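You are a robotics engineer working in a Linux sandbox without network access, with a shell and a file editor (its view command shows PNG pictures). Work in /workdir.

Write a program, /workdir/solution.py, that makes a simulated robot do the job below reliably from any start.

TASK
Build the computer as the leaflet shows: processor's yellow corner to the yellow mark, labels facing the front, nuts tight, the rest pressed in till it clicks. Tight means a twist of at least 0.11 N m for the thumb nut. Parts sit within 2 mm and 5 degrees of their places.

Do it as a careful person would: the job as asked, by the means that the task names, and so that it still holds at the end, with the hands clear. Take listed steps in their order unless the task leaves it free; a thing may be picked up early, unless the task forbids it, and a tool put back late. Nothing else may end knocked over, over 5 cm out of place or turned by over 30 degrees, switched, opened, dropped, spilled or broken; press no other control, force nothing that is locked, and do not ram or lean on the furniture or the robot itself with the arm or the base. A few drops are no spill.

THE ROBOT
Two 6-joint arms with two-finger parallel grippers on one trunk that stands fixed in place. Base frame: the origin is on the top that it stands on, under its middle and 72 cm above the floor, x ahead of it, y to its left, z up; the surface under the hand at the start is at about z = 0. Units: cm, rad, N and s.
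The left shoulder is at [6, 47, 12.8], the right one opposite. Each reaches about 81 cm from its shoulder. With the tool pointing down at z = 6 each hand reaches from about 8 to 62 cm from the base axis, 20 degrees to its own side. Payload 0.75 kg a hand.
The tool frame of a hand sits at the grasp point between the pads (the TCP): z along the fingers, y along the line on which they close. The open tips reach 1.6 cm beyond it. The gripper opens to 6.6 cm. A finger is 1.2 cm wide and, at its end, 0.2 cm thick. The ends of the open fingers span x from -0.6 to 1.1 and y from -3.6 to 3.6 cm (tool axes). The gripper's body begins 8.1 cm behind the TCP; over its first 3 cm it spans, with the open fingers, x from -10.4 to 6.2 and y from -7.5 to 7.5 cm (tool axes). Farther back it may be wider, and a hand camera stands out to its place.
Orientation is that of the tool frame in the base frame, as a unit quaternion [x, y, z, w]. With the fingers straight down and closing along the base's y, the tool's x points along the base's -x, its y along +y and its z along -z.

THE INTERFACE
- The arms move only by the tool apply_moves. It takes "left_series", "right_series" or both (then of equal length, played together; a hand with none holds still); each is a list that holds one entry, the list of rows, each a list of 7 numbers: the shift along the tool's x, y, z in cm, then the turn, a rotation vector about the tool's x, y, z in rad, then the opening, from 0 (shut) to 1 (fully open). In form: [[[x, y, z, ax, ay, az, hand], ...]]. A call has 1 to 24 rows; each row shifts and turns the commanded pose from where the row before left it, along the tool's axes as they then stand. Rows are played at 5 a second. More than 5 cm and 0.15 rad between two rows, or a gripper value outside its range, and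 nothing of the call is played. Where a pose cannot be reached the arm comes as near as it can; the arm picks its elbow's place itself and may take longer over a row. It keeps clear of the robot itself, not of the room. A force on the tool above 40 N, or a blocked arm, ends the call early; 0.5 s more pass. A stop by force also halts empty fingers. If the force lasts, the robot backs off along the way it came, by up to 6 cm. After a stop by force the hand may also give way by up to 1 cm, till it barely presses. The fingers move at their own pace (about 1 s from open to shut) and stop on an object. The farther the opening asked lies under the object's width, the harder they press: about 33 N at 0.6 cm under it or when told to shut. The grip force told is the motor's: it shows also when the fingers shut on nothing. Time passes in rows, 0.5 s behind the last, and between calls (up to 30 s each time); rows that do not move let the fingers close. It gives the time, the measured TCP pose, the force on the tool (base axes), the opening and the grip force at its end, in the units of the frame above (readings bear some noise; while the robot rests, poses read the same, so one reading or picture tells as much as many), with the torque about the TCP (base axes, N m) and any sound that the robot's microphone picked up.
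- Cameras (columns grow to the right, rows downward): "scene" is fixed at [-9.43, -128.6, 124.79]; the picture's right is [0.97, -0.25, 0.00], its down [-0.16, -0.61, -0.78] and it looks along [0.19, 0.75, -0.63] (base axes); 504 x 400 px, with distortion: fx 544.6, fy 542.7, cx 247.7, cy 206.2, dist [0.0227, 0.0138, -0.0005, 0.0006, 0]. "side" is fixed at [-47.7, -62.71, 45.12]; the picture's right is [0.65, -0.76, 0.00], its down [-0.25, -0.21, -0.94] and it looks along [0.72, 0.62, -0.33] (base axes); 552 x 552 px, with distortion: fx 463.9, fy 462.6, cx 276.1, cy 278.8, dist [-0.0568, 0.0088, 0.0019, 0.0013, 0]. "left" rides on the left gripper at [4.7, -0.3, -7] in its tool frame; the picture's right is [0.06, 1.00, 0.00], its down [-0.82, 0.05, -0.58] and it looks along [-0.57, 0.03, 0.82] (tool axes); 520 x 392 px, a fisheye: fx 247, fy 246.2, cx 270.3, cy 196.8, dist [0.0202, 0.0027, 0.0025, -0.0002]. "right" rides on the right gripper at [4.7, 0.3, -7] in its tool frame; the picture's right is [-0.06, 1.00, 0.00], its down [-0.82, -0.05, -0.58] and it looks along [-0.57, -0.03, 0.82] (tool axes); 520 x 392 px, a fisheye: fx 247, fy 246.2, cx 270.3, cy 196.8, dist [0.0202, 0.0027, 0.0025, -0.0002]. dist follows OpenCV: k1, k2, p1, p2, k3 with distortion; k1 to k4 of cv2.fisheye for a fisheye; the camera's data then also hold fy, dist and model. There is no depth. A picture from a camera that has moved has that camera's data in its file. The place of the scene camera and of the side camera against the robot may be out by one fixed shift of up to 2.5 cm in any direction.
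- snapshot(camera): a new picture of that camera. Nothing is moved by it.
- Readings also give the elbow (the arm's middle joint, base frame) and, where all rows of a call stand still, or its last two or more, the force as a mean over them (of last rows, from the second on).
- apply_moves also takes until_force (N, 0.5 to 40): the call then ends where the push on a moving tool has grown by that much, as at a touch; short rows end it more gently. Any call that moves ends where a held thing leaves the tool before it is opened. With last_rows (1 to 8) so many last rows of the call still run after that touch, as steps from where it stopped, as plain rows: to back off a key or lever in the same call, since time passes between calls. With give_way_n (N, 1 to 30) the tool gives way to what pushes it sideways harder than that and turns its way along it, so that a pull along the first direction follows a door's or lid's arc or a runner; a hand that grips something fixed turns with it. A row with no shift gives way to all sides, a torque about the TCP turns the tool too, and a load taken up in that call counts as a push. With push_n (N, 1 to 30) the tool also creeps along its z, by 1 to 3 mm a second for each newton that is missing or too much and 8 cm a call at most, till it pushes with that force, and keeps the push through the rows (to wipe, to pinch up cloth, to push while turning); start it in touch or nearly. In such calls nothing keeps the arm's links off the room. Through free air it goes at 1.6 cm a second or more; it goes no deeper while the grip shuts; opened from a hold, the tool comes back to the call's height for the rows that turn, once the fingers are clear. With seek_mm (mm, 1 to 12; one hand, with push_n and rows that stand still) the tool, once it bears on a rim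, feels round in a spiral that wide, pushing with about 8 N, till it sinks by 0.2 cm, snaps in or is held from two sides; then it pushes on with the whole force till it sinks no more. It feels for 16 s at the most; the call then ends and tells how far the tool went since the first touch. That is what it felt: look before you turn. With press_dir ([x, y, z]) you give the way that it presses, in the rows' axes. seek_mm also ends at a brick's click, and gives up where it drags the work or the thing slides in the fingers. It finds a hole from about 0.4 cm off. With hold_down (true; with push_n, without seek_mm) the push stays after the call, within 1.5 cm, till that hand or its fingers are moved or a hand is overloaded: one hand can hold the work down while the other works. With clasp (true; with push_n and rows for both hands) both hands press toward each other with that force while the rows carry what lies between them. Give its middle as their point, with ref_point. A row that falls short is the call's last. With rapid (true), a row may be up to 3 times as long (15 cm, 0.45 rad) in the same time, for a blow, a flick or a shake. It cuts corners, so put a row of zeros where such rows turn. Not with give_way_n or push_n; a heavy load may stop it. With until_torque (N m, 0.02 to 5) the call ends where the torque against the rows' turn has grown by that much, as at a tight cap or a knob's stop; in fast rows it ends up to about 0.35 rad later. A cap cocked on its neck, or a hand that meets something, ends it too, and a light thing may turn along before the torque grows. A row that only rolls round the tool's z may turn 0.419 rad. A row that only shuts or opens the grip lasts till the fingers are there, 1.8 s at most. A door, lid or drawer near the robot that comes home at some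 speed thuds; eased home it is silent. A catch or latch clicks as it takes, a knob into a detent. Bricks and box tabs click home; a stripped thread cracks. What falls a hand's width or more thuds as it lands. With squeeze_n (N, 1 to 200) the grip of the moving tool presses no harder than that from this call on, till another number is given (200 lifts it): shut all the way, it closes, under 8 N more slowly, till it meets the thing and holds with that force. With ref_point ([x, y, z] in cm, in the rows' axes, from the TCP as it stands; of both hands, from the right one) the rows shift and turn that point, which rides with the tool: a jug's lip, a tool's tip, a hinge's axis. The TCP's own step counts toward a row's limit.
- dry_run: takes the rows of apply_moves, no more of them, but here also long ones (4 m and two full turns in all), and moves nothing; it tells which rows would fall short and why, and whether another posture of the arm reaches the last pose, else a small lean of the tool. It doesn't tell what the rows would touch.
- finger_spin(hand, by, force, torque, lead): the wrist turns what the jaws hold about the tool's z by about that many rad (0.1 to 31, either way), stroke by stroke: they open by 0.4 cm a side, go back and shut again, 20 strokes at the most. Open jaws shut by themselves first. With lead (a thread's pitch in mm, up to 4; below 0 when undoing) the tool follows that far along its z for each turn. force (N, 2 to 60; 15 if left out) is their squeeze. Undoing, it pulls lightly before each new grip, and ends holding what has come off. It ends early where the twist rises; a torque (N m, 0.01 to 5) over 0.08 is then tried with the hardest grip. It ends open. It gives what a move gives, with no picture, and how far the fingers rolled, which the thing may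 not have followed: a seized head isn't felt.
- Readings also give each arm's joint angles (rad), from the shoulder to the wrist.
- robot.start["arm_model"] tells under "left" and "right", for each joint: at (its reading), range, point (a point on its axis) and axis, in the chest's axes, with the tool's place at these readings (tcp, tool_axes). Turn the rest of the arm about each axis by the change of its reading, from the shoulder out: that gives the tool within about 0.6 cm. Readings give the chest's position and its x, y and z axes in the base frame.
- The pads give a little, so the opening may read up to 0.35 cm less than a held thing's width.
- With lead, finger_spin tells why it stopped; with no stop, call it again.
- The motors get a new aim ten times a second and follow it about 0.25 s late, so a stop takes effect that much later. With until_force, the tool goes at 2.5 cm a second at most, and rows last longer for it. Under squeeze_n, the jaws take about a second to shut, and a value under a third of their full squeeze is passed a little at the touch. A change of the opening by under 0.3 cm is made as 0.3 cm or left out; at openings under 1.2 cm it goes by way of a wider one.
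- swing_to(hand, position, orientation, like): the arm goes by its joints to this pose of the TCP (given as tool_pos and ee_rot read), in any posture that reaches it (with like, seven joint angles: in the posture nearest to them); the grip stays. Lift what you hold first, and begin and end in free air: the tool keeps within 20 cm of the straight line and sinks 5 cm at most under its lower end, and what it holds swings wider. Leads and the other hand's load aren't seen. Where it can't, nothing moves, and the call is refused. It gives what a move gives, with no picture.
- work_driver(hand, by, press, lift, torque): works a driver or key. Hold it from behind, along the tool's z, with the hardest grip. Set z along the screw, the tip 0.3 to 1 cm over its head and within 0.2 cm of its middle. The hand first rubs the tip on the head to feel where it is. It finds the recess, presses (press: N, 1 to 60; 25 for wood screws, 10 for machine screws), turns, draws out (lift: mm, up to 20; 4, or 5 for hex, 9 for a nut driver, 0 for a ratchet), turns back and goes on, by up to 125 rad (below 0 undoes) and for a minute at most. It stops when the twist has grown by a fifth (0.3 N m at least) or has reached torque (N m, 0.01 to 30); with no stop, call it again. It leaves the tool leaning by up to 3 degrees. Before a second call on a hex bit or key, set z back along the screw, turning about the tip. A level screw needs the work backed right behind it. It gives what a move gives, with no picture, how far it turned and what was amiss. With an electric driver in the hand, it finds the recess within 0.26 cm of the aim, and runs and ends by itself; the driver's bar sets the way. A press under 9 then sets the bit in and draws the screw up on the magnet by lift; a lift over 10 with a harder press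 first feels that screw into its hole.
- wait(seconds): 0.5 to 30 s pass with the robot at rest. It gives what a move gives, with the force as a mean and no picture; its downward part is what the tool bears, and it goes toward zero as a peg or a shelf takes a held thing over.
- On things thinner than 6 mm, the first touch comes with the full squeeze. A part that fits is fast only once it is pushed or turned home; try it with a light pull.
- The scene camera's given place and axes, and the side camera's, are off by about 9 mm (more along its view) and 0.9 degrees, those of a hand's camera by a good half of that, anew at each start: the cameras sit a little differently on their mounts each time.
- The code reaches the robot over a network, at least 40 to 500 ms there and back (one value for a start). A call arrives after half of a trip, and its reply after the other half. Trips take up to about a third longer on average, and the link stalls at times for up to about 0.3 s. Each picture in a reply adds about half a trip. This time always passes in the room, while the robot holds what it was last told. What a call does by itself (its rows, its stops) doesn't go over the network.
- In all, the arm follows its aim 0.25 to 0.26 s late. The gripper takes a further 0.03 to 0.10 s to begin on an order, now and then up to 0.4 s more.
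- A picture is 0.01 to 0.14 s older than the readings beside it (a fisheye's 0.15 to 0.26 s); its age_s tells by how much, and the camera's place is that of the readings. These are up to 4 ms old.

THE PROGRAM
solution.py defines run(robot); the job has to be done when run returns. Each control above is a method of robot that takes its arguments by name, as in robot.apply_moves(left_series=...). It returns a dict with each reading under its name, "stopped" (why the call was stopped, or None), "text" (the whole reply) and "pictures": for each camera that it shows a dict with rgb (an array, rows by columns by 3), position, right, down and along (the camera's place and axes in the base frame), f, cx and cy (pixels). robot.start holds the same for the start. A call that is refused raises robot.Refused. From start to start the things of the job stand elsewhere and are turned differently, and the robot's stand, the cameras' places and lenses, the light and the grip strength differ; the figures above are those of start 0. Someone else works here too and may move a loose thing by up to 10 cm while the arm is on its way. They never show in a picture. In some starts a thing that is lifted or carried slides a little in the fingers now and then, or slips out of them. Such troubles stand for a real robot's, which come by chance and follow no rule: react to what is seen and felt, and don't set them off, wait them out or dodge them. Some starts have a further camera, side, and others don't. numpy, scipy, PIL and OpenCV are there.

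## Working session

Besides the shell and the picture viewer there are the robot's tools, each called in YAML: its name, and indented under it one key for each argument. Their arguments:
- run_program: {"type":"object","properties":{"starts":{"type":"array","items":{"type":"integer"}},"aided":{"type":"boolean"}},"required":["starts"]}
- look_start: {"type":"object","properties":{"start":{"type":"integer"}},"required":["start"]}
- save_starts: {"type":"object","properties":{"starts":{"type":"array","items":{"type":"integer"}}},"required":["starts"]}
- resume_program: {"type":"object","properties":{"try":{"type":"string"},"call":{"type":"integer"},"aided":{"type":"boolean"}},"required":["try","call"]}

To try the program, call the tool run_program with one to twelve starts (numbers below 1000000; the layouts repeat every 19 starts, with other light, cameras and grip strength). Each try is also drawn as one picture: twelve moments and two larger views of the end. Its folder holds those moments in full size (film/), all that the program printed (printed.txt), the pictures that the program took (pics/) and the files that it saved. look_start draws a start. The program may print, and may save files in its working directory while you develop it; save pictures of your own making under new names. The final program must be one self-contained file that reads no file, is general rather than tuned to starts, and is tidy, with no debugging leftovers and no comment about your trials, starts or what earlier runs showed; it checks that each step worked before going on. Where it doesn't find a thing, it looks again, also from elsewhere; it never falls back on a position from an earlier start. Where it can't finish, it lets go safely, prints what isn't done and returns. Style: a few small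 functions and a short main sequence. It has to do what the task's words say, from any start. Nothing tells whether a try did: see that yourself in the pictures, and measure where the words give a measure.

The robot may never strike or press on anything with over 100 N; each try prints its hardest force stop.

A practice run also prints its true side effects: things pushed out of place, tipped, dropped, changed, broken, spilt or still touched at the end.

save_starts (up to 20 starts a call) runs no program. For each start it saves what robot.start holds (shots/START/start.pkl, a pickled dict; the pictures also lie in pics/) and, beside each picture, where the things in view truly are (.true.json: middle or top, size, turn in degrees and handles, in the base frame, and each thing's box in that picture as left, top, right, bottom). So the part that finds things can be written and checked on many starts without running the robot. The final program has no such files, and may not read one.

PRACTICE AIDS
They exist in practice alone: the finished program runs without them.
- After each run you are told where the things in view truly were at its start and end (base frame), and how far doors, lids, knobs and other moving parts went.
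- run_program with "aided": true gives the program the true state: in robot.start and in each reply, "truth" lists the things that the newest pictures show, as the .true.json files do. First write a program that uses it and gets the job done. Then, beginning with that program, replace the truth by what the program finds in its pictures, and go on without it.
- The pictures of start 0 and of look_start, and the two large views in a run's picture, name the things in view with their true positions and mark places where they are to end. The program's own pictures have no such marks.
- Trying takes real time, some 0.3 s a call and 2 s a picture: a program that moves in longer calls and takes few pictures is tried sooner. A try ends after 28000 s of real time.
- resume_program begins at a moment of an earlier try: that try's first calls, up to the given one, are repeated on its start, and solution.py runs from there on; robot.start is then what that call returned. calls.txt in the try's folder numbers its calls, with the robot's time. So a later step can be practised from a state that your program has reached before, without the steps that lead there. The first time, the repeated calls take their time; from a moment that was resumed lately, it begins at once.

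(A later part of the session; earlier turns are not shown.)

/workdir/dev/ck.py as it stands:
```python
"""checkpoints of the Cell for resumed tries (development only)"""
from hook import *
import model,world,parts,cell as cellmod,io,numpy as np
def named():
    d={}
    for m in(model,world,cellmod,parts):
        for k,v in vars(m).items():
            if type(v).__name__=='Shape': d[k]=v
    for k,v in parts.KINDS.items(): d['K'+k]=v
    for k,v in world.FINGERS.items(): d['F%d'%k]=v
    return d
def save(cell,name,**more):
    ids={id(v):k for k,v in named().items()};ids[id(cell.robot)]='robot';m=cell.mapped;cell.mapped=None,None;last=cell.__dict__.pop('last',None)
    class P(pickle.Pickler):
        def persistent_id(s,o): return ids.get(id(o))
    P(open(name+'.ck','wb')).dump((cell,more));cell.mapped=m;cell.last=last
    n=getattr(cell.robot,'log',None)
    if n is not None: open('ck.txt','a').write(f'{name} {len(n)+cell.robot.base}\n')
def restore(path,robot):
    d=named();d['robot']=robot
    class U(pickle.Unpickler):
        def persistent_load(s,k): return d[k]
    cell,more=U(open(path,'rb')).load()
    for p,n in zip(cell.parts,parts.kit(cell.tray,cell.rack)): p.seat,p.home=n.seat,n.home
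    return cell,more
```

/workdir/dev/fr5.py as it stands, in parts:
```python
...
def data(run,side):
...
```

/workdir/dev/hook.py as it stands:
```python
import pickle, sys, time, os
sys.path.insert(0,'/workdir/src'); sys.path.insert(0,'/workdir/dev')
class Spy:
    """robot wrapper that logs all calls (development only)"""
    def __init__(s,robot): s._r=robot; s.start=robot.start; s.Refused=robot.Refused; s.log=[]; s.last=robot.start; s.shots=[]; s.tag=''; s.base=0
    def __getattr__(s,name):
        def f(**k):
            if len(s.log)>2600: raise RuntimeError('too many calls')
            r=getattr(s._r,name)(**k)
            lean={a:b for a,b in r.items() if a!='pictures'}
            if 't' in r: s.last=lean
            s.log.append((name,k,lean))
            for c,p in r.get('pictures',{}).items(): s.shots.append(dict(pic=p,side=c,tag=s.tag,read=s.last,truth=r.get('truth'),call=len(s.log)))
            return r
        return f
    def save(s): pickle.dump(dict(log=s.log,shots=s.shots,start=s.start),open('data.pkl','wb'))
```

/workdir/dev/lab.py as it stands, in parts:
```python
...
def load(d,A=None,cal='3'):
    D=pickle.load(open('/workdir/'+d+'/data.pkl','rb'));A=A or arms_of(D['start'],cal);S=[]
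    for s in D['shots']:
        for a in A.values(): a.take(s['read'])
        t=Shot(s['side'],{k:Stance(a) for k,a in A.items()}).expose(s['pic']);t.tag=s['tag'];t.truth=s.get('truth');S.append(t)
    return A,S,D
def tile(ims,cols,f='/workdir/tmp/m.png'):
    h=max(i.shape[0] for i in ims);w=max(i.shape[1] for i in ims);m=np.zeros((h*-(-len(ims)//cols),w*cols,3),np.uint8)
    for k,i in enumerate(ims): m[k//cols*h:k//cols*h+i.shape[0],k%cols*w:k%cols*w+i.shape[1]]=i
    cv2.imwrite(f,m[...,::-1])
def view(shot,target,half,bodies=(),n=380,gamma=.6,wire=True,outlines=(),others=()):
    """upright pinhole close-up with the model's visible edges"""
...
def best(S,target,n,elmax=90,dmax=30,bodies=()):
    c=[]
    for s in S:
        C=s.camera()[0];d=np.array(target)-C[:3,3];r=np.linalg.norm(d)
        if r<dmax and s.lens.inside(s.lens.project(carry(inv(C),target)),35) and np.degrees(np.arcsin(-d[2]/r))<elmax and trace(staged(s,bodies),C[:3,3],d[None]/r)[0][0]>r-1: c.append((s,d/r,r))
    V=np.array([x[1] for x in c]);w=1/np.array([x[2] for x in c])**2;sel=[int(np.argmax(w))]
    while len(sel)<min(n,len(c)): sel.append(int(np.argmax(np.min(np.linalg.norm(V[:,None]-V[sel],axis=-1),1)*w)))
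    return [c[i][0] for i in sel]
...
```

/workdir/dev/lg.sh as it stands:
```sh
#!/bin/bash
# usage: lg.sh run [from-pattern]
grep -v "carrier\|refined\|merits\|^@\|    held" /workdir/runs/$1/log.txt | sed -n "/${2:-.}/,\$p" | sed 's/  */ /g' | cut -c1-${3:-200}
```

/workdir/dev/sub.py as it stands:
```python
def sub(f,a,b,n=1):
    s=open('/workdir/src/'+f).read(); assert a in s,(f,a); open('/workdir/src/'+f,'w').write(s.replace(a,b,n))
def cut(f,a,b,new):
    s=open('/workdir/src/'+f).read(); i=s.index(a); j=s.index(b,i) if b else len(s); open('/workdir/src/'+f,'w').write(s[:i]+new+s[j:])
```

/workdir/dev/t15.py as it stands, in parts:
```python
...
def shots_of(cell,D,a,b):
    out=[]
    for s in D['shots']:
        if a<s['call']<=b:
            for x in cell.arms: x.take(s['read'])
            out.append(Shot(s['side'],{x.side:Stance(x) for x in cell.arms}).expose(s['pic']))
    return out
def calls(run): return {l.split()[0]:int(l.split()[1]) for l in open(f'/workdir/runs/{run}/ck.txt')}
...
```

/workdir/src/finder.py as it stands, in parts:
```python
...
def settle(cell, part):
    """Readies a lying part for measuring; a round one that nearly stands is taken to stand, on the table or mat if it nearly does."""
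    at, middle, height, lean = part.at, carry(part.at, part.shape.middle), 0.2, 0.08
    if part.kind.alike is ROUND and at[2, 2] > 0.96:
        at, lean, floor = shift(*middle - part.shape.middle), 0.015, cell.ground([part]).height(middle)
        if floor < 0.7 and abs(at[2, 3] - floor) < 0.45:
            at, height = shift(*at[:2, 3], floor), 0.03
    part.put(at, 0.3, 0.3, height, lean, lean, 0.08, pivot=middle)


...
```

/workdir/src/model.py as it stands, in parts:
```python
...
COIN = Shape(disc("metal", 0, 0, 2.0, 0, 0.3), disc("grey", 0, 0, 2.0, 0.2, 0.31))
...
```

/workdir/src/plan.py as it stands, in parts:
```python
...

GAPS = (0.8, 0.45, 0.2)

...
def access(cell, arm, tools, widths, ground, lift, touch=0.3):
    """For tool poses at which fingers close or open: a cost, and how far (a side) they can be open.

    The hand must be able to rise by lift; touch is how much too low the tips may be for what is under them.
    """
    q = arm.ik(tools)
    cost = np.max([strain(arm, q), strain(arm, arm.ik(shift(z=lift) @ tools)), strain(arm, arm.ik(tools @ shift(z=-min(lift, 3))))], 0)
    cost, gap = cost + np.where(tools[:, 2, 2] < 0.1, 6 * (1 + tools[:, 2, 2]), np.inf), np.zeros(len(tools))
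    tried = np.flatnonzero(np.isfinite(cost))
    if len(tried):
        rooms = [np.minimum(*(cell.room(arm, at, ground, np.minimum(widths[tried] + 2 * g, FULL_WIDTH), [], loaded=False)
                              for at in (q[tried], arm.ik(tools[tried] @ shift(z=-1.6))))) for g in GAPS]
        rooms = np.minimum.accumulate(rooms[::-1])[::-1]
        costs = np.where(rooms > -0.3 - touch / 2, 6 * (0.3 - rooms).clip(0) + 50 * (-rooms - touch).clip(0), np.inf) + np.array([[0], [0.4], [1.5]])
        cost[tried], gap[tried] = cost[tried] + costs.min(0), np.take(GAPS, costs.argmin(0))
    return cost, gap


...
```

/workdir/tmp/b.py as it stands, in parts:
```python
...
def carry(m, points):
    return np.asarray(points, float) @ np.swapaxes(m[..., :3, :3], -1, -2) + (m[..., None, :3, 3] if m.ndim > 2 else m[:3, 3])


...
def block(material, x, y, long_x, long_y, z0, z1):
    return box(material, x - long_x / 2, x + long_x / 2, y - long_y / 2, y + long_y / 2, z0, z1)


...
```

View /workdir/tmp/m.png

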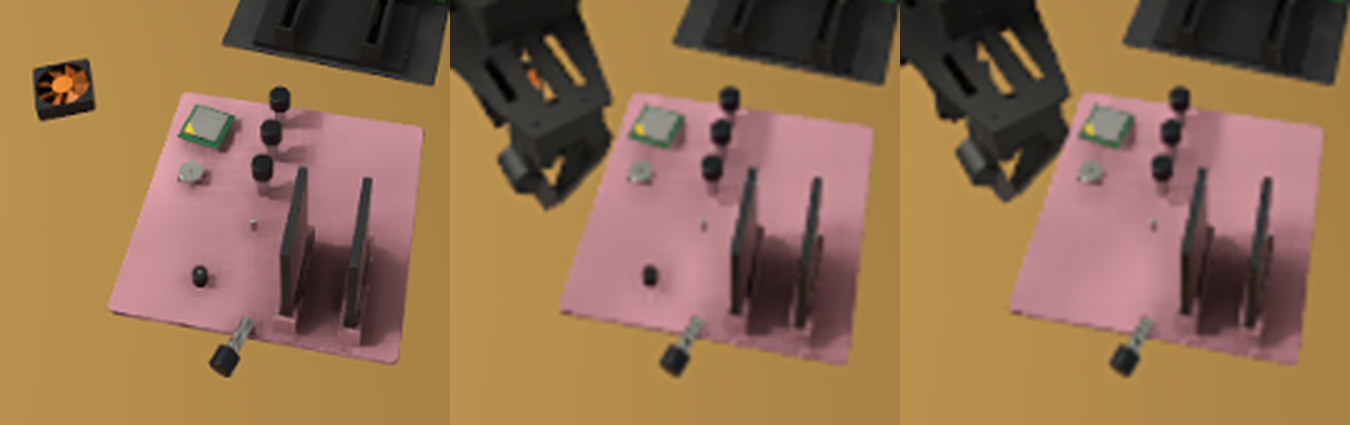

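```bash
cd /workdir; python - <<'E'
from PIL import Image
ims=[Image.open(f'runs/051_start27/film/{n}').crop((200,230,380,400)).resize((450,425),Image.LANCZOS) for n in ('09_374s.png','10_468s.png','11_577s.png')]
m=Image.new('RGB',(1350,425));[m.paste(i,(450*k,0)) for k,i in enumerate(ims)];m.save('tmp/m.png')
E
```

```text
(no output)
```

View /workdir/tmp/m.png

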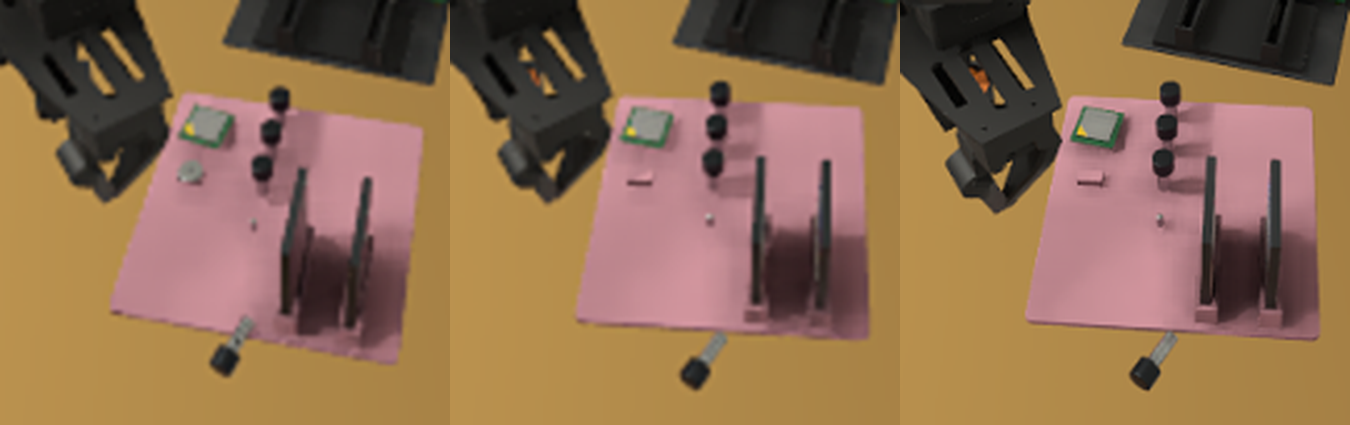

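```bash
cd /workdir; cat src/model.py; sed -n 1,45p src/world.py; grep -h "coin cell . " -A3 runs/04[6-9]_*/log.txt runs/05*/log.txt | grep -v "refined\|carrier" | cut -c1-200 | head -50
```

```text
from vision import *

# The board's frame lies on the table under its middle, x away from the robot. A part's frame lies
# under its foot and is turned as the board's when the part is built in.
PCB = 2.06
STUDS = [(x, y) for y in (-4.0, 5.4) for x in (4.8, -1.2)]
BOARD = Shape(box("black", -10, 10, -15.5, 15.5, 0.4, PCB - 1.2), *[solid.moved(shift(z=PCB)) for solid in (
    box("board", -9.5, 9.5, -6.0, 15.0, -0.16, 0),
    block("black", 1.8, 0.7, 4.48, 4.52, 0, 0.35), block("gold", 1.8, 0.7, 3.35, 3.35, 0.3, 0.36),
    *[block("black", 1.8, y, 4.48, 0.35, 0.3, 0.5) for y in (-1.385, 2.785)],
    prism("yellow", [(-0.05, 4.04), (-1.52, 4.04), (-1.52, 2.56)], 0, 0.02),
    block("black", -2.88, 7.13, 1.4, 2.0, 0, 0.19), block("white", -2.2, -5.39, 3.6, 1.04, 0, 1.2),
    disc("black", -6.59, 12.74, 2.45, 0, 0.38), disc("white", -8.0, 9.73, 1.72, 0, 0.45), disc("unknown", -8.0, 9.73, 1.25, 0, 0.46),
    block("black", 3.22, 9.84, 9.16, 0.8, 0, 1.06), block("black", 6.42, 13.74, 4.05, 0.8, 0, 1.06),
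    *[block("black", x, 1.11, 0.7, 14.0, 0, 0.55) for x in (-5.6, -7.8)],
    *[block("white", x, y, 0.57, 0.33, 0.6, 1.43) for x in (-5.6, -7.8) for y in (-5.82, 8.04)],
    *[block("black", x, -11.0, 1.66, 8.0, -1.2, 1.78) for x in (-4, 4)],
    *[block("black", 5.72, 4.5 - 1.25 * i, 0.6, 0.8, 0, 0.32) for i in range(7)],
    *[disc("metal", 6.62, 4.5 - 1.25 * i, 0.66, 0, 0.8) for i in range(7)],
    *[block("metal", 8.62, y, 2.0, wide, 0, top) for y, wide, top in
      ((6.11, 1.8, 2.82), (3.8, 1.6, 1.62), (1.4, 1.6, 2.62), (-1.8, 3.2, 1.4), (-4.6, 1.6, 3.01))],
    *[disc("metal", x, y, wide, 0, top) for x, y in STUDS for wide, top in ((0.88, 1.13), (0.5, 2.2))])])

PROCESSOR = Shape(block("green", 0, 0, 3.75, 3.75, 0, 0.11), block("grey", 0, 0, 2.92, 2.92, 0.11, 0.41),
                  prism("yellow", [(-1.44, 1.44), (-0.35, 1.44), (-1.44, 0.35)], 0.4, 0.42))
COIN = Shape(disc("metal", 0, 0, 2.0, 0, 0.3), disc("grey", 0, 0, 2.0, 0.2, 0.31))
BEEPER = Shape(disc("black", 0, 0, 1.2, 0, 1.19), disc("grey", 0, 0, 0.26, 1.1, 1.21))
NUT = Shape(disc("chrome", 0, 0, 0.9, 0, 2.6), disc("black", 0, 0, 1.77, 2.61, 3.99))
SINK = Shape(block("metal", 0, 0, 3.0, 3.0, 0, 0.4), block("metal", 0, 0, 5.62, 7.55, 0.4, 3.02),
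             *[block("black", 0, y, 7.65, 1.38, 0.44, 0.64) for y in (-4.74, 4.74)],
             *[block("black", x, 0, 0.24, 5.64, 3.02, 3.42) for x in (-2.7, 2.7)],
             *[block("black", 0, y, 5.64, 0.24, 3.02, 3.42) for y in (-2.7, 2.7)])
FAN = Shape(prism("black", [(a * x, b * y) for a, b in ((2.48, 2.25), (2.25, 2.48)) for x in (1, -1) for y in (1, -1)], 0, 1.5),
            disc("blades", 0, 0, 4.6, 1.4, 1.51), disc("orange", 0, 0, 1.7, 1.4, 1.52))
MEMORY = Shape(block("board", 0, 0, 0.13, 13.36, 0.52, 3.13), block("gold", 0, 0, 0.14, 13.36, 0, 0.52),
               block("red", 0, 0, 0.57, 12.64, 0.55, 3.42), box("white", -0.3, 0, 1.42, 5.32, 1.27, 2.92))
GRAPHICS = Shape(box("black", -7.3, 7.21, -0.08, 0.08, 0.78, 6.42), box("gold", -3.08, 5.43, -0.08, 0.08, 0.02, 0.78),
                 box("blue", -5.87, 5.04, 0.08, 1.5, 1.35, 6.17), box("metal", 7.21, 7.3, -0.15, 1.53, 0.92, 7.03),
                 disc("black", -0.8, -3.75, 4.2, 1.4, 1.53).moved(turn(0, -90)), box("metal", 5.9, 7.21, 0.08, 0.7, 1.8, 5.0))
NETWORK = Shape(box("green", -3.55, 3.45, -0.08, 0.08, 0.76, 5.58), box("gold", -1.07, 2.33, -0.08, 0.08, 0.03, 0.76),
                box("metal", 3.45, 3.54, -0.15, 1.53, 0.93, 6.22), box("metal", 1.35, 3.45, 0.08, 1.43, 2.8, 4.4),
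                box("black", -1.5, 0.25, 0.08, 0.25, 1.45, 3.2))
DRIVE = Shape(block("black", 0, 0, 0.7, 7, 0, 10), box("white", -0.37, 0, -2.82, 2.82, 3.39, 7.6), box("blue", -0.37, 0, -2.82, 2.82, 7.6, 9.46))
TRAY = Shape(block("pink", 0, 0, 21.5, 21, 0, 0.6), *[block("pink", x, -6, 1.6, 7.9, 0.6, 2.6) for x in (2.5, 7.1)],
             *[disc("metal", -1.5, y, 0.4, 0.6, 1.2) for y in (8.5, 5, 1.5, -2)],
             block("pink", -7.5, 6.5, 2, 2, 0.6, 1.3), block("pink", -7.6, 1.7, 1.2, 1.2, 0.6, 1.3))
RACK = Shape(block("pink", 0, 0, 21.5, 21, 0, 0.6), *[block("pink", 0, y, 2.8, 1.65, 0.6, 2.5) for y in (-7.25, -2.75)],
             *[block("pink", 0, y, 2.8, 1.2, 0.6, 2.5) for y in (1.75, 6.75)])
DESK = Shape(box("table", -38.8, 41.2, -60, 60, -3, 0), box("backdrop", -60, 44, 60.5, 75, -3, 90), box("backdrop", 42, 55, -90, 75, -3, 90))
LEAFLET = Shape(*[solid.moved(turn(1, 30)) for solid in (box("white", 0, 0.2, -21.1, 21.1, 0, 30), box("backdrop", -0.02, 0.1, -20, 20, 1.2, 28.5))],
                prism("unknown", [(1.5, -22), (1.5, 22), (20, -22), (20, 22)], 0, 2))
STAND = Shape(*[prism("black", [(6 + 11.2 * np.cos(a), y + 11.2 * np.sin(a)) for a in np.radians(np.arange(22.5, 360, 45))], 0, 0.6) for y in (47, -47)],
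              *[disc("unknown", 6, y, 17.5, 0, 17) for y in (47, -47)],
              *[box("unknown", -15, 0, y - 6, y + 6, 0, 9) for y in (47, -47)],
              disc("unknown", 0, 0, 12, 0, 14), box("unknown", -15, 3, -3.5, 3.5, 0, 90))
from model import *
from arm import *


# ---------------------------------------------------------------- the robot's own shape

def finger(sign):
    def section(z, x0, x1, y0, y1):
        return [(x, sign * y, z) for x in (x0, x1) for y in (y0, y1)]
    middle, knuckle = section(-2.5, -1.665, 1.645, 0.42, 2.01), section(-4.6, -2.9, 3.0, 0.55, 2.85)
    return Shape(Solid("black", section(1.61, -0.155, 0.84, 0, 0.15) + middle), Solid("unknown", middle + knuckle),
                 Solid("unknown", knuckle + section(-7.6, -2.9, 2.9, 0.55, 2.85)))


FINGERS = {sign: finger(sign) for sign in (1, -1)}
HAND = Shape(box("unknown", -2.5, 2.5, -7.5, 7.5, -12.5, -7.6), box("unknown", -10.5, -2.5, -2.4, 2.4, -14, -8.1),
             box("unknown", 3.5, 6.3, -1.3, 1.3, -10.5, -7.05), box("unknown", -3.5, 3.5, -3.5, 3.5, -23, -13))
LINK = Shape(box("unknown", -3, 33, -3.3, 3.3, -3.3, 3.3))


def hand_shapes(tool, width):
    return [(FINGERS[sign], tool @ shift(y=sign * width / 2)) for sign in (1, -1)] + [(HAND, tool)]


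def limbs(arm, q, width, tool):
    """Shapes and poses of an arm's fingers, hand and links."""
    _, points, axes = arm.frames(q)
    out = hand_shapes(tool, width)
    for i in (1, 2):
        along = unit(points[i + 1] - points[i])
        out.append((LINK, pose(np.c_[along, axes[i], np.cross(along, axes[i])], points[i])))
    return out


class Finger:
    def __init__(self, side, sign):
        self.side, self.sign, self.shape = side, sign, FINGERS[sign]

    def place(self, shot):
        stance = shot.stances[self.side]
        tool, links = stance.tool()
        return tool @ shift(y=self.sign * stance.width / 2), links


# ---------------------------------------------------------------- things
coin cell r 2.8 tilt 10 relay
    held 37 54 [ 0.01 -0.07  0.  ] [-0.12 -0.03 -0.01]
--
coin cell l 6.8 tilt 10 
    held 29 47 [-0.01  0.13  0.11] [ 0.27  0.02 -0.  ]
--
coin cell r 2.8 tilt 10 relay
    held 35 52 [ 0.01  0.02 -0.06] [-0.33 -0.01 -0.03]
--
coin cell l 9.8 tilt 10 
    held 36 51 [-0.    0.09  0.19] [-0.48  0.02  0.  ]
--
coin cell r 2.8 tilt 10 relay
    straddle 0.58 [-0.04 -0.02  0.01]    held 31 52 [ 0.02  0.02 -0.  ] [-0.49 -0.06  0.02]
coin cell l 16.1 tilt 10 
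    straddle -0.15 [0.01 0.04 0.21]  0N [0.01 0.03 0.41]    4N [0.01 0.01 0.41]  
    width 0.0
--
coin cell l 16.4 tilt 10 
    straddle -0.16 [ 0.   -0.01  0.24]  0N [0.01 0.01 0.42]    4N [ 0.01 -0.    0.42]  
    held 43 49 [0.01 0.02 0.23] [ 1.03 -0.02  0.  ]
--
coin cell r 6.1 tilt 20 
    straddle 0.51 [-0.01 -0.03  0.12]    held 42 50 [-0.01  0.04  0.16] [ 0.57  0.02 -0.02]
--
coin cell r 2.2 tilt 0 relay
    straddle 0.69 [ 0.03 -0.01 -0.06]    held 31 51 [-0.01 -0.04 -0.07] [ 0.78  0.01 -0.  ]
coin cell l 11.2 tilt 0 
!! the coin cell is not where it was [None, None]
@trouble1 222
--
coin cell r 2.2 tilt 0 relay
    straddle 0.63 [ 0.07 -0.02  0.03]    held 34 49 [-0.01 -0.01  0.04] [-0.39  0.05 -0.  ]
coin cell l 11.2 tilt 0 
    straddle -0.06 [ 0.06 -0.02  0.18]  0N [ 0.08 -0.03  0.35]    4N [ 0.08 -0.04  0.34]  
    held 47 50 [-0.    0.01  0.12] [-0.67 -0.    0.01]
```

```bash
cd /workdir/dev; cat lab.py | head -80; cat t15.py
```

```text
"""offline tools: load logged shots as Shot objects, overlays, geometry refinement"""
import sys;sys.path.insert(0,'/workdir/dev')
from hook import *
from space import *
import os
CAL3=dict(left=([-0.82,-0.05,-0.13,2.7,0.42,0.],[0.24,-0.07,0.28,*np.radians([0.24,0.34,-0.16])]),right=([-1.17,0.14,-0.39,1.08,2.39,-0.71],[0.2,-0.07,-0.18,*np.radians([-0.28,0.94,-1.14])]))
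def arms_of(start,cal=None):
    class F: pass
    F.start=start;A={s:Arm(F,s) for s in('left','right')}
    if cal=='3':
        if os.path.exists('/workdir/dev/cal3.pkl'):
            c=pickle.load(open('/workdir/dev/cal3.pkl','rb'))
            for s,a in A.items(): a.offset.value,a.mount,a.mount_error.value,a.footing.value=(list(c[s])+[np.zeros(6)])[:4]
        else:
            for s,a in A.items(): a.offset.value=np.radians(CAL3[s][0])*a.signs;a.mount_error.value=np.array(CAL3[s][1])
    return A
def load(d,A=None,cal='3'):
    D=pickle.load(open('/workdir/'+d+'/data.pkl','rb'));A=A or arms_of(D['start'],cal);S=[]
    for s in D['shots']:
        for a in A.values(): a.take(s['read'])
        t=Shot(s['side'],{k:Stance(a) for k,a in A.items()}).expose(s['pic']);t.tag=s['tag'];t.truth=s.get('truth');S.append(t)
    return A,S,D
def tile(ims,cols,f='/workdir/tmp/m.png'):
    h=max(i.shape[0] for i in ims);w=max(i.shape[1] for i in ims);m=np.zeros((h*-(-len(ims)//cols),w*cols,3),np.uint8)
    for k,i in enumerate(ims): m[k//cols*h:k//cols*h+i.shape[0],k%cols*w:k%cols*w+i.shape[1]]=i
    cv2.imwrite(f,m[...,::-1])
def view(shot,target,half,bodies=(),n=380,gamma=.6,wire=True,outlines=(),others=()):
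    """upright pinhole close-up with the model's visible edges"""
    C=shot.camera()[0];target=np.array(target,float);d=target-C[:3,3];r=np.linalg.norm(d);d/=r;u=unit(np.cross(d,Z+[1e-3,0,0]));v=np.cross(d,u)
    i,j=np.meshgrid(*[np.linspace(-half,half,n)]*2);P=target+i[...,None]*u+j[...,None]*v
    im=cv2.remap(shot.rgb,shot.lens.project(carry(inv(C),P)),None,cv2.INTER_CUBIC);im=np.ascontiguousarray((255*(np.clip(im,0,255)/255.)**gamma).astype(np.uint8))
    def dots(W,col,rad=0):
        q=W-C[:3,3];ok=q@d>.1;q=q[ok];xy=(np.c_[q@u,q@v]*r/(q@d)[:,None]+half)/(2*half)*(n-1)
        for x,y in np.round(xy).astype(int):
            if 0<=x<n and 0<=y<n: cv2.circle(im,(int(x),int(y)),rad,col,-1)
    if wire:
        placed=[(b.shape,b.place(shot)[0]) for b in [*bodies,*others] if getattr(b,'base',0) is not None]
        for b in bodies:
            if getattr(b,'base',0) is None: continue
            W=[]
            for s in b.shape.solids:
                for (p,q),nn in s.edges:
                    if nn[0]@nn[1]<.9: W.append(np.linspace(p,q,int(np.linalg.norm(p-q)/(half*2/n*5))+2))
            W=carry(b.place(shot)[0],np.concatenate(W));q=W-C[:3,3];far=np.linalg.norm(q,axis=1)
            dots(W[trace(placed,C[:3,3],q/far[:,None])[0]>far-.03],(255,0,255))
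    for o in outlines:
        if o.shot is shot:
            f=o.measure(3);p,a=o.in_camera();ok=np.isfinite(f)
            dots(carry(C,p[~ok]),(255,0,0),1);dots(carry(C,(p+a*f[:,None]*np.linalg.norm(p,axis=1)[:,None]/shot.lens.focus)[ok]),(0,255,255),1)
    cv2.putText(im,f"az{np.degrees(np.arctan2(-d[1],-d[0])):.0f} el{np.degrees(np.arcsin(-d[2])):.0f} r{r:.0f}",(2,12),0,.45,(255,255,0),1);return im
def best(S,target,n,elmax=90,dmax=30,bodies=()):
    c=[]
    for s in S:
        C=s.camera()[0];d=np.array(target)-C[:3,3];r=np.linalg.norm(d)
        if r<dmax and s.lens.inside(s.lens.project(carry(inv(C),target)),35) and np.degrees(np.arcsin(-d[2]/r))<elmax and trace(staged(s,bodies),C[:3,3],d[None]/r)[0][0]>r-1: c.append((s,d/r,r))
    V=np.array([x[1] for x in c]);w=1/np.array([x[2] for x in c])**2;sel=[int(np.argmax(w))]
    while len(sel)<min(n,len(c)): sel.append(int(np.argmax(np.min(np.linalg.norm(V[:,None]-V[sel],axis=-1),1)*w)))
    return [c[i][0] for i in sel]
def refine(body,outlines,reach,sig=.15):
    """one step on the bounding boxes of the body's solids; returns (lo,hi,sd) per solid"""
    sol=body.shape.solids;n=len(sol);H=np.tile(np.eye(6)/sig**2,(n,1,1));B=np.zeros((n,6));cnt=np.zeros(n)
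    lo=np.array([s.points.min(0) for s in sol]);hi=np.array([s.points.max(0) for s in sol])
    for o in outlines:
        if o.body is not body: continue
        f,sl=o.measure(reach),o.slopes();ok=np.isfinite(f);k=o.marks[ok,12].astype(int);g=sl[ok,:3]@body.place(o.shot)[0][:3,:3];f=f[ok]
        t=(o.marks[ok,:3]-lo[k])/(hi-lo)[k];J=np.c_[g*(1-t),g*t];w=1/(1+(f/(.4*reach))**2)**2*.3
        np.add.at(H,k,w[:,None,None]*J[:,:,None]*J[:,None]);np.add.at(B,k,(w*f)[:,None]*J);np.add.at(cnt,k,1)
    d=np.linalg.solve(H,B[...,None])[...,0];sd=np.sqrt(np.diagonal(np.linalg.inv(H),axis1=1,axis2=2))
    l2,h2=lo+d[:,:3],hi+d[:,3:];thin=h2-l2<.01;m=(l2+h2)/2;l2=np.where(thin,m-.005,l2);h2=np.where(thin,m+.005,h2)
    body.shape=Shape(*[Solid(s.material,l2[i]+(s.points-lo[i])/(hi-lo)[i]*(h2-l2)[i]) for i,s in enumerate(sol)])
    return l2,h2,sd,cnt
def report(body,res):
    l,h,sd,cnt=res
    for i,s in enumerate(body.shape.solids):
        q=lambda v,e:f"{v:.2f}"+('?' if e>.06 else '')
        if cnt[i]>10: print(i,s.material,' '.join(f"{'xyz'[a]} {q(l[i,a],sd[i,a])}..{q(h[i,a],sd[i,a+3])}" for a in range(3)),f"c {(l+h)[i,0]/2:.2f},{(l+h)[i,1]/2:.2f} n{cnt[i]:.0f}")
def rms(outlines):
    f=np.concatenate([o.measure(3) for o in outlines]);return f"n {len(f)} found {np.isfinite(f).mean():.2f} mad {np.nanmedian(np.abs(f)):.2f}"
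def savecal(A): pickle.dump({s:(a.offset.value,a.mount,a.mount_error.value,a.footing.value) for s,a in A.items()},open('/workdir/dev/cal3.pkl','wb'))
def showcal(A):
from lab import *
from work import *
import ck
np.set_printoptions(linewidth=250,suppress=True,precision=2)
def shots_of(cell,D,a,b):
    out=[]
    for s in D['shots']:
        if a<s['call']<=b:
            for x in cell.arms: x.take(s['read'])
            out.append(Shot(s['side'],{x.side:Stance(x) for x in cell.arms}).expose(s['pic']))
    return out
def calls(run): return {l.split()[0]:int(l.split()[1]) for l in open(f'/workdir/runs/{run}/ck.txt')}
if __name__=='__main__':
  flip=shift(z=1.21)@DOWN
  for run in('042_start5','044_start20','044_start21','046_start22','046_start23','042_start6'):
    cell,_=ck.restore(f'/workdir/runs/{run}/survey.ck',None);D=pickle.load(open(f'/workdir/runs/{run}/data.pkl','rb'));a=calls(run)['survey'];part=cell.parts[0]
    S=shots_of(cell,D,a,a+(10 if run!='042_start6' else 70))
    if run=='042_start6':
        c2,_=ck.restore(f'/workdir/runs/{run}/trouble0b.ck',None);part.put(c2.parts[0].at,.3,.05)
    refine(cell,S[:6],part);print(run,part.at[:3,2])
    for at in(part.at,part.at@flip):
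        print('  ',[(round(float(f),2),round(float(dot_contrast(s,at)),2)) for s in S if (f:=unit(carry(inv(at),s.camera()[0][:3,3]))[2])>.3])
  t=time.time();p,final=next_leg(cell,part);print(p.cost,final,p.goal[:3,2:].T,np.degrees(np.arccos(p.steepness)),(p.pick.at[p.chain[0][1]]@part.kind.grasps[0][p.chain[0][1]])[:3,2],time.time()-t)
  part.put(shift(*part.at[:2,3])@flip,.3,.05);p,final=next_leg(cell,part);print(p.cost,final,p.goal[:3,2:].T,np.degrees(np.arccos(p.steepness)))
```

```bash
cd /workdir/dev; cat > t26.py <<'E'
from t15 import *
ims=[]
for run,ckn,a,b in (('051_start27','trouble1b',224,257),('046_start22','in4',None,None),('046_start23','in4',None,None)):
    cell,_=ck.restore(f'/workdir/runs/{run}/{ckn}.ck',None);D=pickle.load(open(f'/workdir/runs/{run}/data.pkl','rb'));C=calls(run)
    if a is None: a,b=C['in2'],C['in7']
    S=shots_of(cell,D,a,b)
    for spot in ((-7.6,1.7,1.),(-7.5,6.5,1.))[:1 if '051' in run else 2]:
        t=carry(cell.tray.at,spot)
        for s in best(S,t,2 if '051' in run else 2,dmax=40): ims.append(view(s,t,2.5,[cell.tray],n=260))
tile(ims,5)
E
python t26.py
```

```text
Traceback (most recent call last):
  File "/workdir/dev/t26.py", line 9, in <module>
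    for s in best(S,t,2 if '051' in run else 2,dmax=40): ims.append(view(s,t,2.5,[cell.tray],n=260))
             ~~~~^^^^^^^^^^^^^^^^^^^^^^^^^^^^^^^^^^^^^^
  File "/workdir/dev/lab.py", line 56, in best
    V=np.array([x[1] for x in c]);w=1/np.array([x[2] for x in c])**2;sel=[int(np.argmax(w))]
                                                                              ~~~~~~~~~^^^
ValueError: attempt to get argmax of an empty sequence
```

View /workdir/tmp/m.png

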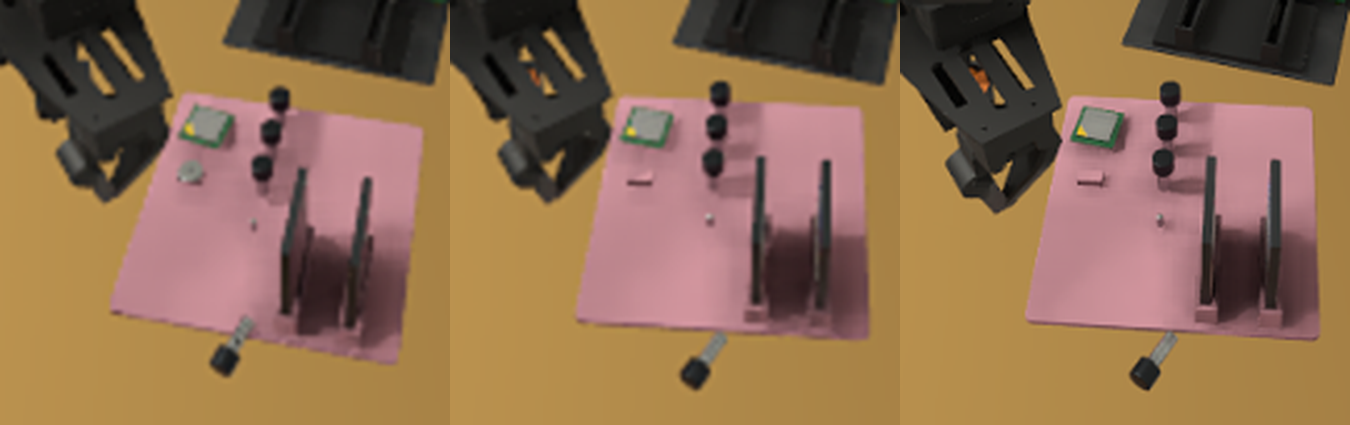

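```bash
cd /workdir/dev; sed -i 's/    V=np.array(\[x\[1\] for x in c\]);w=/    if not c: return []\n    V=np.array([x[1] for x in c]);w=/' lab.py; python t26.py
```

```text
(no output)
```

View /workdir/tmp/m.png

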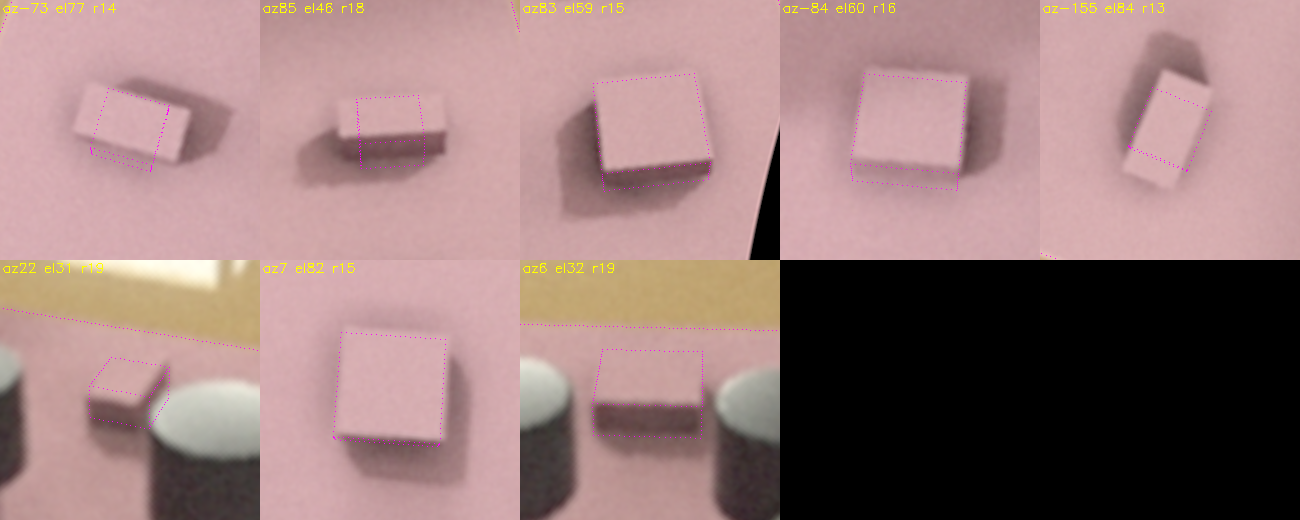

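```bash
cd /workdir/dev; cat > e.py <<'E'
from sub import *
sub('model.py','block("pink", -7.5, 6.5, 2, 2, 0.6, 1.3), block("pink", -7.6, 1.7, 1.2, 1.2, 0.6, 1.3)','block("pink", -7.5, 6.5, 2.1, 2.1, 0.6, 1.3), block("pink", -7.6, 1.7, 2.1, 1.05, 0.6, 1.3)')
sub('plan.py','GAPS = (0.8, 0.45, 0.2)','GAPS, GAP_COSTS = (0.8, 0.45, 0.2, -0.1), np.array([[0], [0.4], [1.5], [np.inf]])')
sub('plan.py',' + np.array([[0], [0.4], [1.5]])',' + GAP_COSTS')
sub('finder.py','''    if part.kind.alike is ROUND and at[2, 2] > 0.96:
''','''    if part.kind.alike is ROUND and (abs(at[2, 2]) if part.shape is COIN else at[2, 2]) > 0.96:
''')
E
python e.py; cd ..; dev/lg.sh 051_start28 "processor . " 260 | grep -v "^ twists\| lean " | cut -c1-260 | awk '/thumb nut/{s=1} /^fan/{s=0} !s' | head -60; cat runs/051_start28/ck.txt | tr '\n' ';'
```

```text
processor r 0.8 tilt 10 
 straddle 0.83 [0.06 0.06 0.02] width 2.4
!! the processor was missed [None, None]
processor r 1.1 tilt 10 
 lined 1 [-0.03 0. 0.18] [ 0. -0.1 0. ]
 entered [0.01 0.03 0.09] 0N [ 0.01 -0. -0.03] 0N [ 0.01 0.01 -0.03] 4N [ 0.02 0.01 -0.04] 
 seen [ 0.05 -0. 0.3 ]
heat sink r 1.0 tilt 20 
 lined 1 [-0. -0.03 0.03] [-0.1 -0. 0.2]
 entered [-0.05 -0.12 0.39] 0N [-0.08 0.01 0.09] 0N [-0.06 0.06 -0.05] 0N [-0.06 0.06 -0.05] 4N [-0.06 0.05 -0.07] 
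 seen [ 0.11 -0.07 0.86]
fan r 2.5 tilt 10 
 lined 2 [-0. -0. 0.04] [-0. 0.2 -0.4]
 entered [-0.1 0.11 0.16] 0N [-0.06 0.08 0.32] 4N [-0.05 0.1 0.16] 4N [-0.06 0.09 0.15] 8N [-0.06 0.08 0.16] 12N [-0.05 0.09 0.14] 16N [-0.06 0.08 0.15] 20N [-0.06 0.09 0.02] CLICK 
memory stick l 0.0 tilt 0 
 ## off right [ 0.04 -1.19 -0.38] [ 1.98 -22.73 28.45 5.51 -6.85 -5.41]
 lined 4 [0.03 0. 0.03] [0.1 0.4 0.1]
 entered [-0.22 0.08 1.02] 0N [-0.19 0.07 0.87] 0N [-0.16 0.06 0.7 ] 0N [-0.17 0.05 0.66] 4N [-0.17 0.04 0.56] 8N [-0.16 0.04 0.56] 12N [-0.14 0.03 0.55] 16N [-0.13 0.02 0.55] 20N [-0.13 0.02 0.54] 24N [-0.12 0.02 0.54] 28N [-0.11 -0.01 0.49] 
 after [-0.27 0.05 0.46 -0.34 0.66 0.16]
 0N [-0.06 0.05 0.23] 4N [-0.04 0.2 -0.22] 4N [-0.19 0.11 -0.87] 
 seen [ 2.45 -1.21 94.44]
!! no way to hold the memory stick [None, None]
 seen [ 2.41 -1.4 96.55]
!! no way to hold the memory stick [None, None]
 seen [ 2.45 -1.47 97.32]
!! no way to hold the memory stick [None, None]
 seen [ 2.47 -1.46 96.8 ]
!! no way to hold the memory stick [None, None]
 seen [ 2.45 -1.5 96.85]
!! no way to hold the memory stick [None, None]
survey 85;trouble0 122;over0 149;let0 157;in0 173;over1 244;let1 248;in1 260;trouble2 282;over2 317;let2 324;in2 333;over3 365;let3 373;in3 381;over4 421;let4 430;in4 523;over5 592;let5 600;in5 704;over6 745;let6 752;in6 853;over7 945;let7 952;in7 1048;over8 1095;let8 1106;in8 1106;over9 1172;let9 1189;trouble9 1210;trouble9b 1216;trouble9c 1223;trouble9d 1230;trouble9e 1236;
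```

```bash
cd /workdir; for r in $(ls runs | awk -F_ '$1>=36'); do [ -f runs/$r/log.txt ] && { dev/lg.sh $r . 400 | awk -v r=$r '/^[a-z]/{m=($1=="memory")} m&&/entered|after|^ 0N|!!|seen/{print substr(r,1,3) substr(r,10), $0}' ; }; done | sed 's/\[ /[/g; s/ \]/]/g' | cut -c1-330 | head -90
```

```text
0383  entered [0.12 0.03 1.] 6N 0.45 12N 0.45 height [0.15 0. 0.45]
0383  entered [-0.06 0.05 0.89] 6N 0.60 12N 0.47 height [-0.03 0.02 0.47]
0383  seen [2.77 -0.22 26.72]
0383 !! no way to hold the memory stick [None, None]
0383  seen [2.55 -0.11 31.7]
0383 !! no way to hold the memory stick [None, None]
0383  seen [2.7 0.28 25.86]
0383 !! no way to hold the memory stick [None, None]
0383 !! the memory stick was not found [None, None]
0383  seen [2.16 0.19 40.9]
0383 !! no way to hold the memory stick [None, None]
0383  seen [2.18 0.2 40.46]
0383 !! no way to hold the memory stick [None, None]
0383  seen [2.27 0.04 38.]
0383 !! no way to hold the memory stick [None, None]
0383  seen [2.68 -0.2 29.71]
0383 !! no way to hold the memory stick [None, None]
0383  seen [2.24 0.07 38.99]
0383 !! no way to hold the memory stick [None, None]
0383  seen [2.5 -0.09 33.25]
0383 !! no way to hold the memory stick [None, None]
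0383  seen [2.14 0.08 40.59]
0383 !! no way to hold the memory stick [None, None]
0383  seen [2.13 0.23 41.73]
0383 !! no way to hold the memory stick [None, None]
0383  seen [2.45 -0.15 34.6]
0383 !! no way to hold the memory stick [None, None]
0385  entered [0.14 0.07 0.81] 6N 0.34 12N 0.34 height [0.18 -0.02 0.34]
0385  seen [0.45 0.84 92.59]
0385  entered [-0.1 -0.02 0.81] 6N 0.41 12N 0.37 height [0.02 -0.03 0.37]
0385  seen [0.51 1.09 90.63]
0385 !! no way to hold the memory stick [None, None]
0385  seen [0.47 1.03 90.53]
0385 !! no way to hold the memory stick [None, None]
0385  seen [0.49 1.05 90.39]
0385 !! no way to hold the memory stick [None, None]
0385  seen [0.51 1.06 90.]
0385 !! no way to hold the memory stick [None, None]
0385  seen [0.51 1.08 90.79]
0385 !! no way to hold the memory stick [None, None]
0385  seen [0.54 1.09 90.38]
0385 !! no way to hold the memory stick [None, None]
0385  seen [0.47 1.02 90.12]
0385 !! no way to hold the memory stick [None, None]
0385  seen [0.53 1.09 90.85]
0385 !! no way to hold the memory stick [None, None]
0385  seen [0.48 1.05 90.75]
0385 !! no way to hold the memory stick [None, None]
0385  seen [0.48 1.06 90.7]
0385 !! no way to hold the memory stick [None, None]
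0385  seen [0.49 1.04 90.]
0385 !! no way to hold the memory stick [None, None]
0385  seen [0.49 1.06 90.3]
0385 !! no way to hold the memory stick [None, None]
0385  entered [-0.08 0.02 1.03] 6N 0.81 12N 0.52 height [-0.01 0.02 0.52]
0385  seen [0.75 1.04 72.29]
0385 !! the memory stick is not where it was [None, None]
0385  seen [0.05 0.8 80.11]
0385 !! the memory stick has slipped out [None, None]
0385  seen [0.11 0.21 15.23]
0385  entered [0.07 -0.08 1.01] 6N 0.88 12N 0.87 height [0.07 -0.11 0.88]
0385  seen [0.6 0.79 74.88]
0385  entered [0.05 0.03 0.88] 6N 0.70 12N 0.46 height [0.21 0.02 0.46]
04114  entered [0. 0.09 1.06] 0N [-0.02 0.1 0.89] 0N [-0.01 0.1 0.9] 4N [0.06 0.08 0.76] 4N [0.03 0.07 0.64] 4N [0.03 0.07 0.63] 8N [0.05 0.08 0.55] 12N [0.05 0.07 0.54] 16N [0.06 0.06 0.5] 20N [0.03 0.02 0.4] 20N [0.03 0.02 0.4] 24N [0.02 0.02 0.38] 28N [-0.06 0.02 -0.03] CLICK 
04114  entered [-0.02 0.05 1.09] 0N [0.01 0.09 0.83] 0N [0.01 0.09 0.81] 4N [0.01 0.05 0.74] 8N [0.01 0.02 0.63] 8N [0.01 0.01 0.61] 12N [-0. 0.04 0.57] 16N [-0.02 -0.02 0.14] CLICK 
0415  entered [-0.09 -0.03 0.95] 0N [-0.07 -0.04 0.63] 0N [-0.06 -0.05 0.62] 4N [-0.02 -0.05 0.49] 4N [-0.02 -0.03 0.45] 8N [-0.04 -0.03 0.42] 12N [-0.02 -0.07 0.3] 12N [-0.02 -0.05 0.3] 16N [0.01 -0.06 0.01] CLICK 
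0415  entered [0. 0.06 1.01] 0N [0. 0.07 0.92] 4N [0.01 0.06 0.66] 4N [0.02 0.08 0.59] 8N [0.04 0.07 0.52] 12N [0.02 0.04 0.45] 16N [0.03 0.01 0.39] 20N [0.04 0.01 0.38] 24N [0.02 -0.01 0.34] 28N [-0.02 0.03 0.21] 28N [-0.02 0.01 0.16] 
0415  0N [0.22 -0.03 0.33] 4N [0.12 -0.04 0.31] 8N [0.08 -0.03 0.31] 12N [0.02 -0.02 0.33] 16N [-0. -0.03 0.33] 20N [-0.08 -0.05 0.05] CLICK 
04622  entered [-0.01 0. 0.88] 0N [0.01 -0.01 0.8] 4N [-0.01 0.01 0.54] 4N [-0.01 -0.01 0.42] 4N [-0.01 -0.01 0.41] 8N [-0.02 -0.01 0.34] 12N [-0. -0.01 -0.05] CLICK 
04622  entered [0.1 0.02 1.03] 0N [0.11 0.04 0.94] 4N [0.09 0.05 0.88] 8N [0.05 0.04 0.63] 8N [0.06 0.02 0.53] 12N [0.06 0.04 0.48] 16N [0.06 0.03 0.44] 20N [0.03 -0.03 0.36] 24N [0.02 -0.03 0.36] 28N [-0.03 -0. -0.06] CLICK 
04623  entered [-0.09 -0.02 0.9] 0N [-0.07 -0.01 0.78] 0N [-0.07 -0.01 0.77] 4N [-0.05 -0.03 0.56] 4N [-0.03 -0.02 0.5] 8N [-0.04 -0.03 0.43] 12N [-0.01 -0.03 0.01] CLICK 
04623  entered [0.01 -0.07 1.11] 0N [0.01 -0.05 1.12] 4N [0.04 -0.07 1.09] 8N [0.05 0.09 0.45] 8N [0.06 0.09 0.41] 12N [0.1 0.09 0.3] 12N [0.08 0.07 0.24] 16N [0.08 0.08 0.23] 20N [0.09 0.07 0.21] 24N [0.08 0.04 0.05] 24N [0.08 0.03 0.] 28N [0.02 -0.01 -0.55] CLICK 
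05128  entered [-0.22 0.08 1.02] 0N [-0.19 0.07 0.87] 0N [-0.16 0.06 0.7] 0N [-0.17 0.05 0.66] 4N [-0.17 0.04 0.56] 8N [-0.16 0.04 0.56] 12N [-0.14 0.03 0.55] 16N [-0.13 0.02 0.55] 20N [-0.13 0.02 0.54] 24N [-0.12 0.02 0.54] 28N [-0.11 -0.01 0.49] 
05128  after [-0.27 0.05 0.46 -0.34 0.66 0.16]
05128  0N [-0.06 0.05 0.23] 4N [-0.04 0.2 -0.22] 4N [-0.19 0.11 -0.87] 
05128  seen [2.45 -1.21 94.44]
05128 !! no way to hold the memory stick [None, None]
05128  seen [2.41 -1.4 96.55]
05128 !! no way to hold the memory stick [None, None]
05128  seen [2.45 -1.47 97.32]
05128 !! no way to hold the memory stick [None, None]
05128  seen [2.47 -1.46 96.8]
05128 !! no way to hold the memory stick [None, None]
05128  seen [2.45 -1.5 96.85]
05128 !! no way to hold the memory stick [None, None]
```

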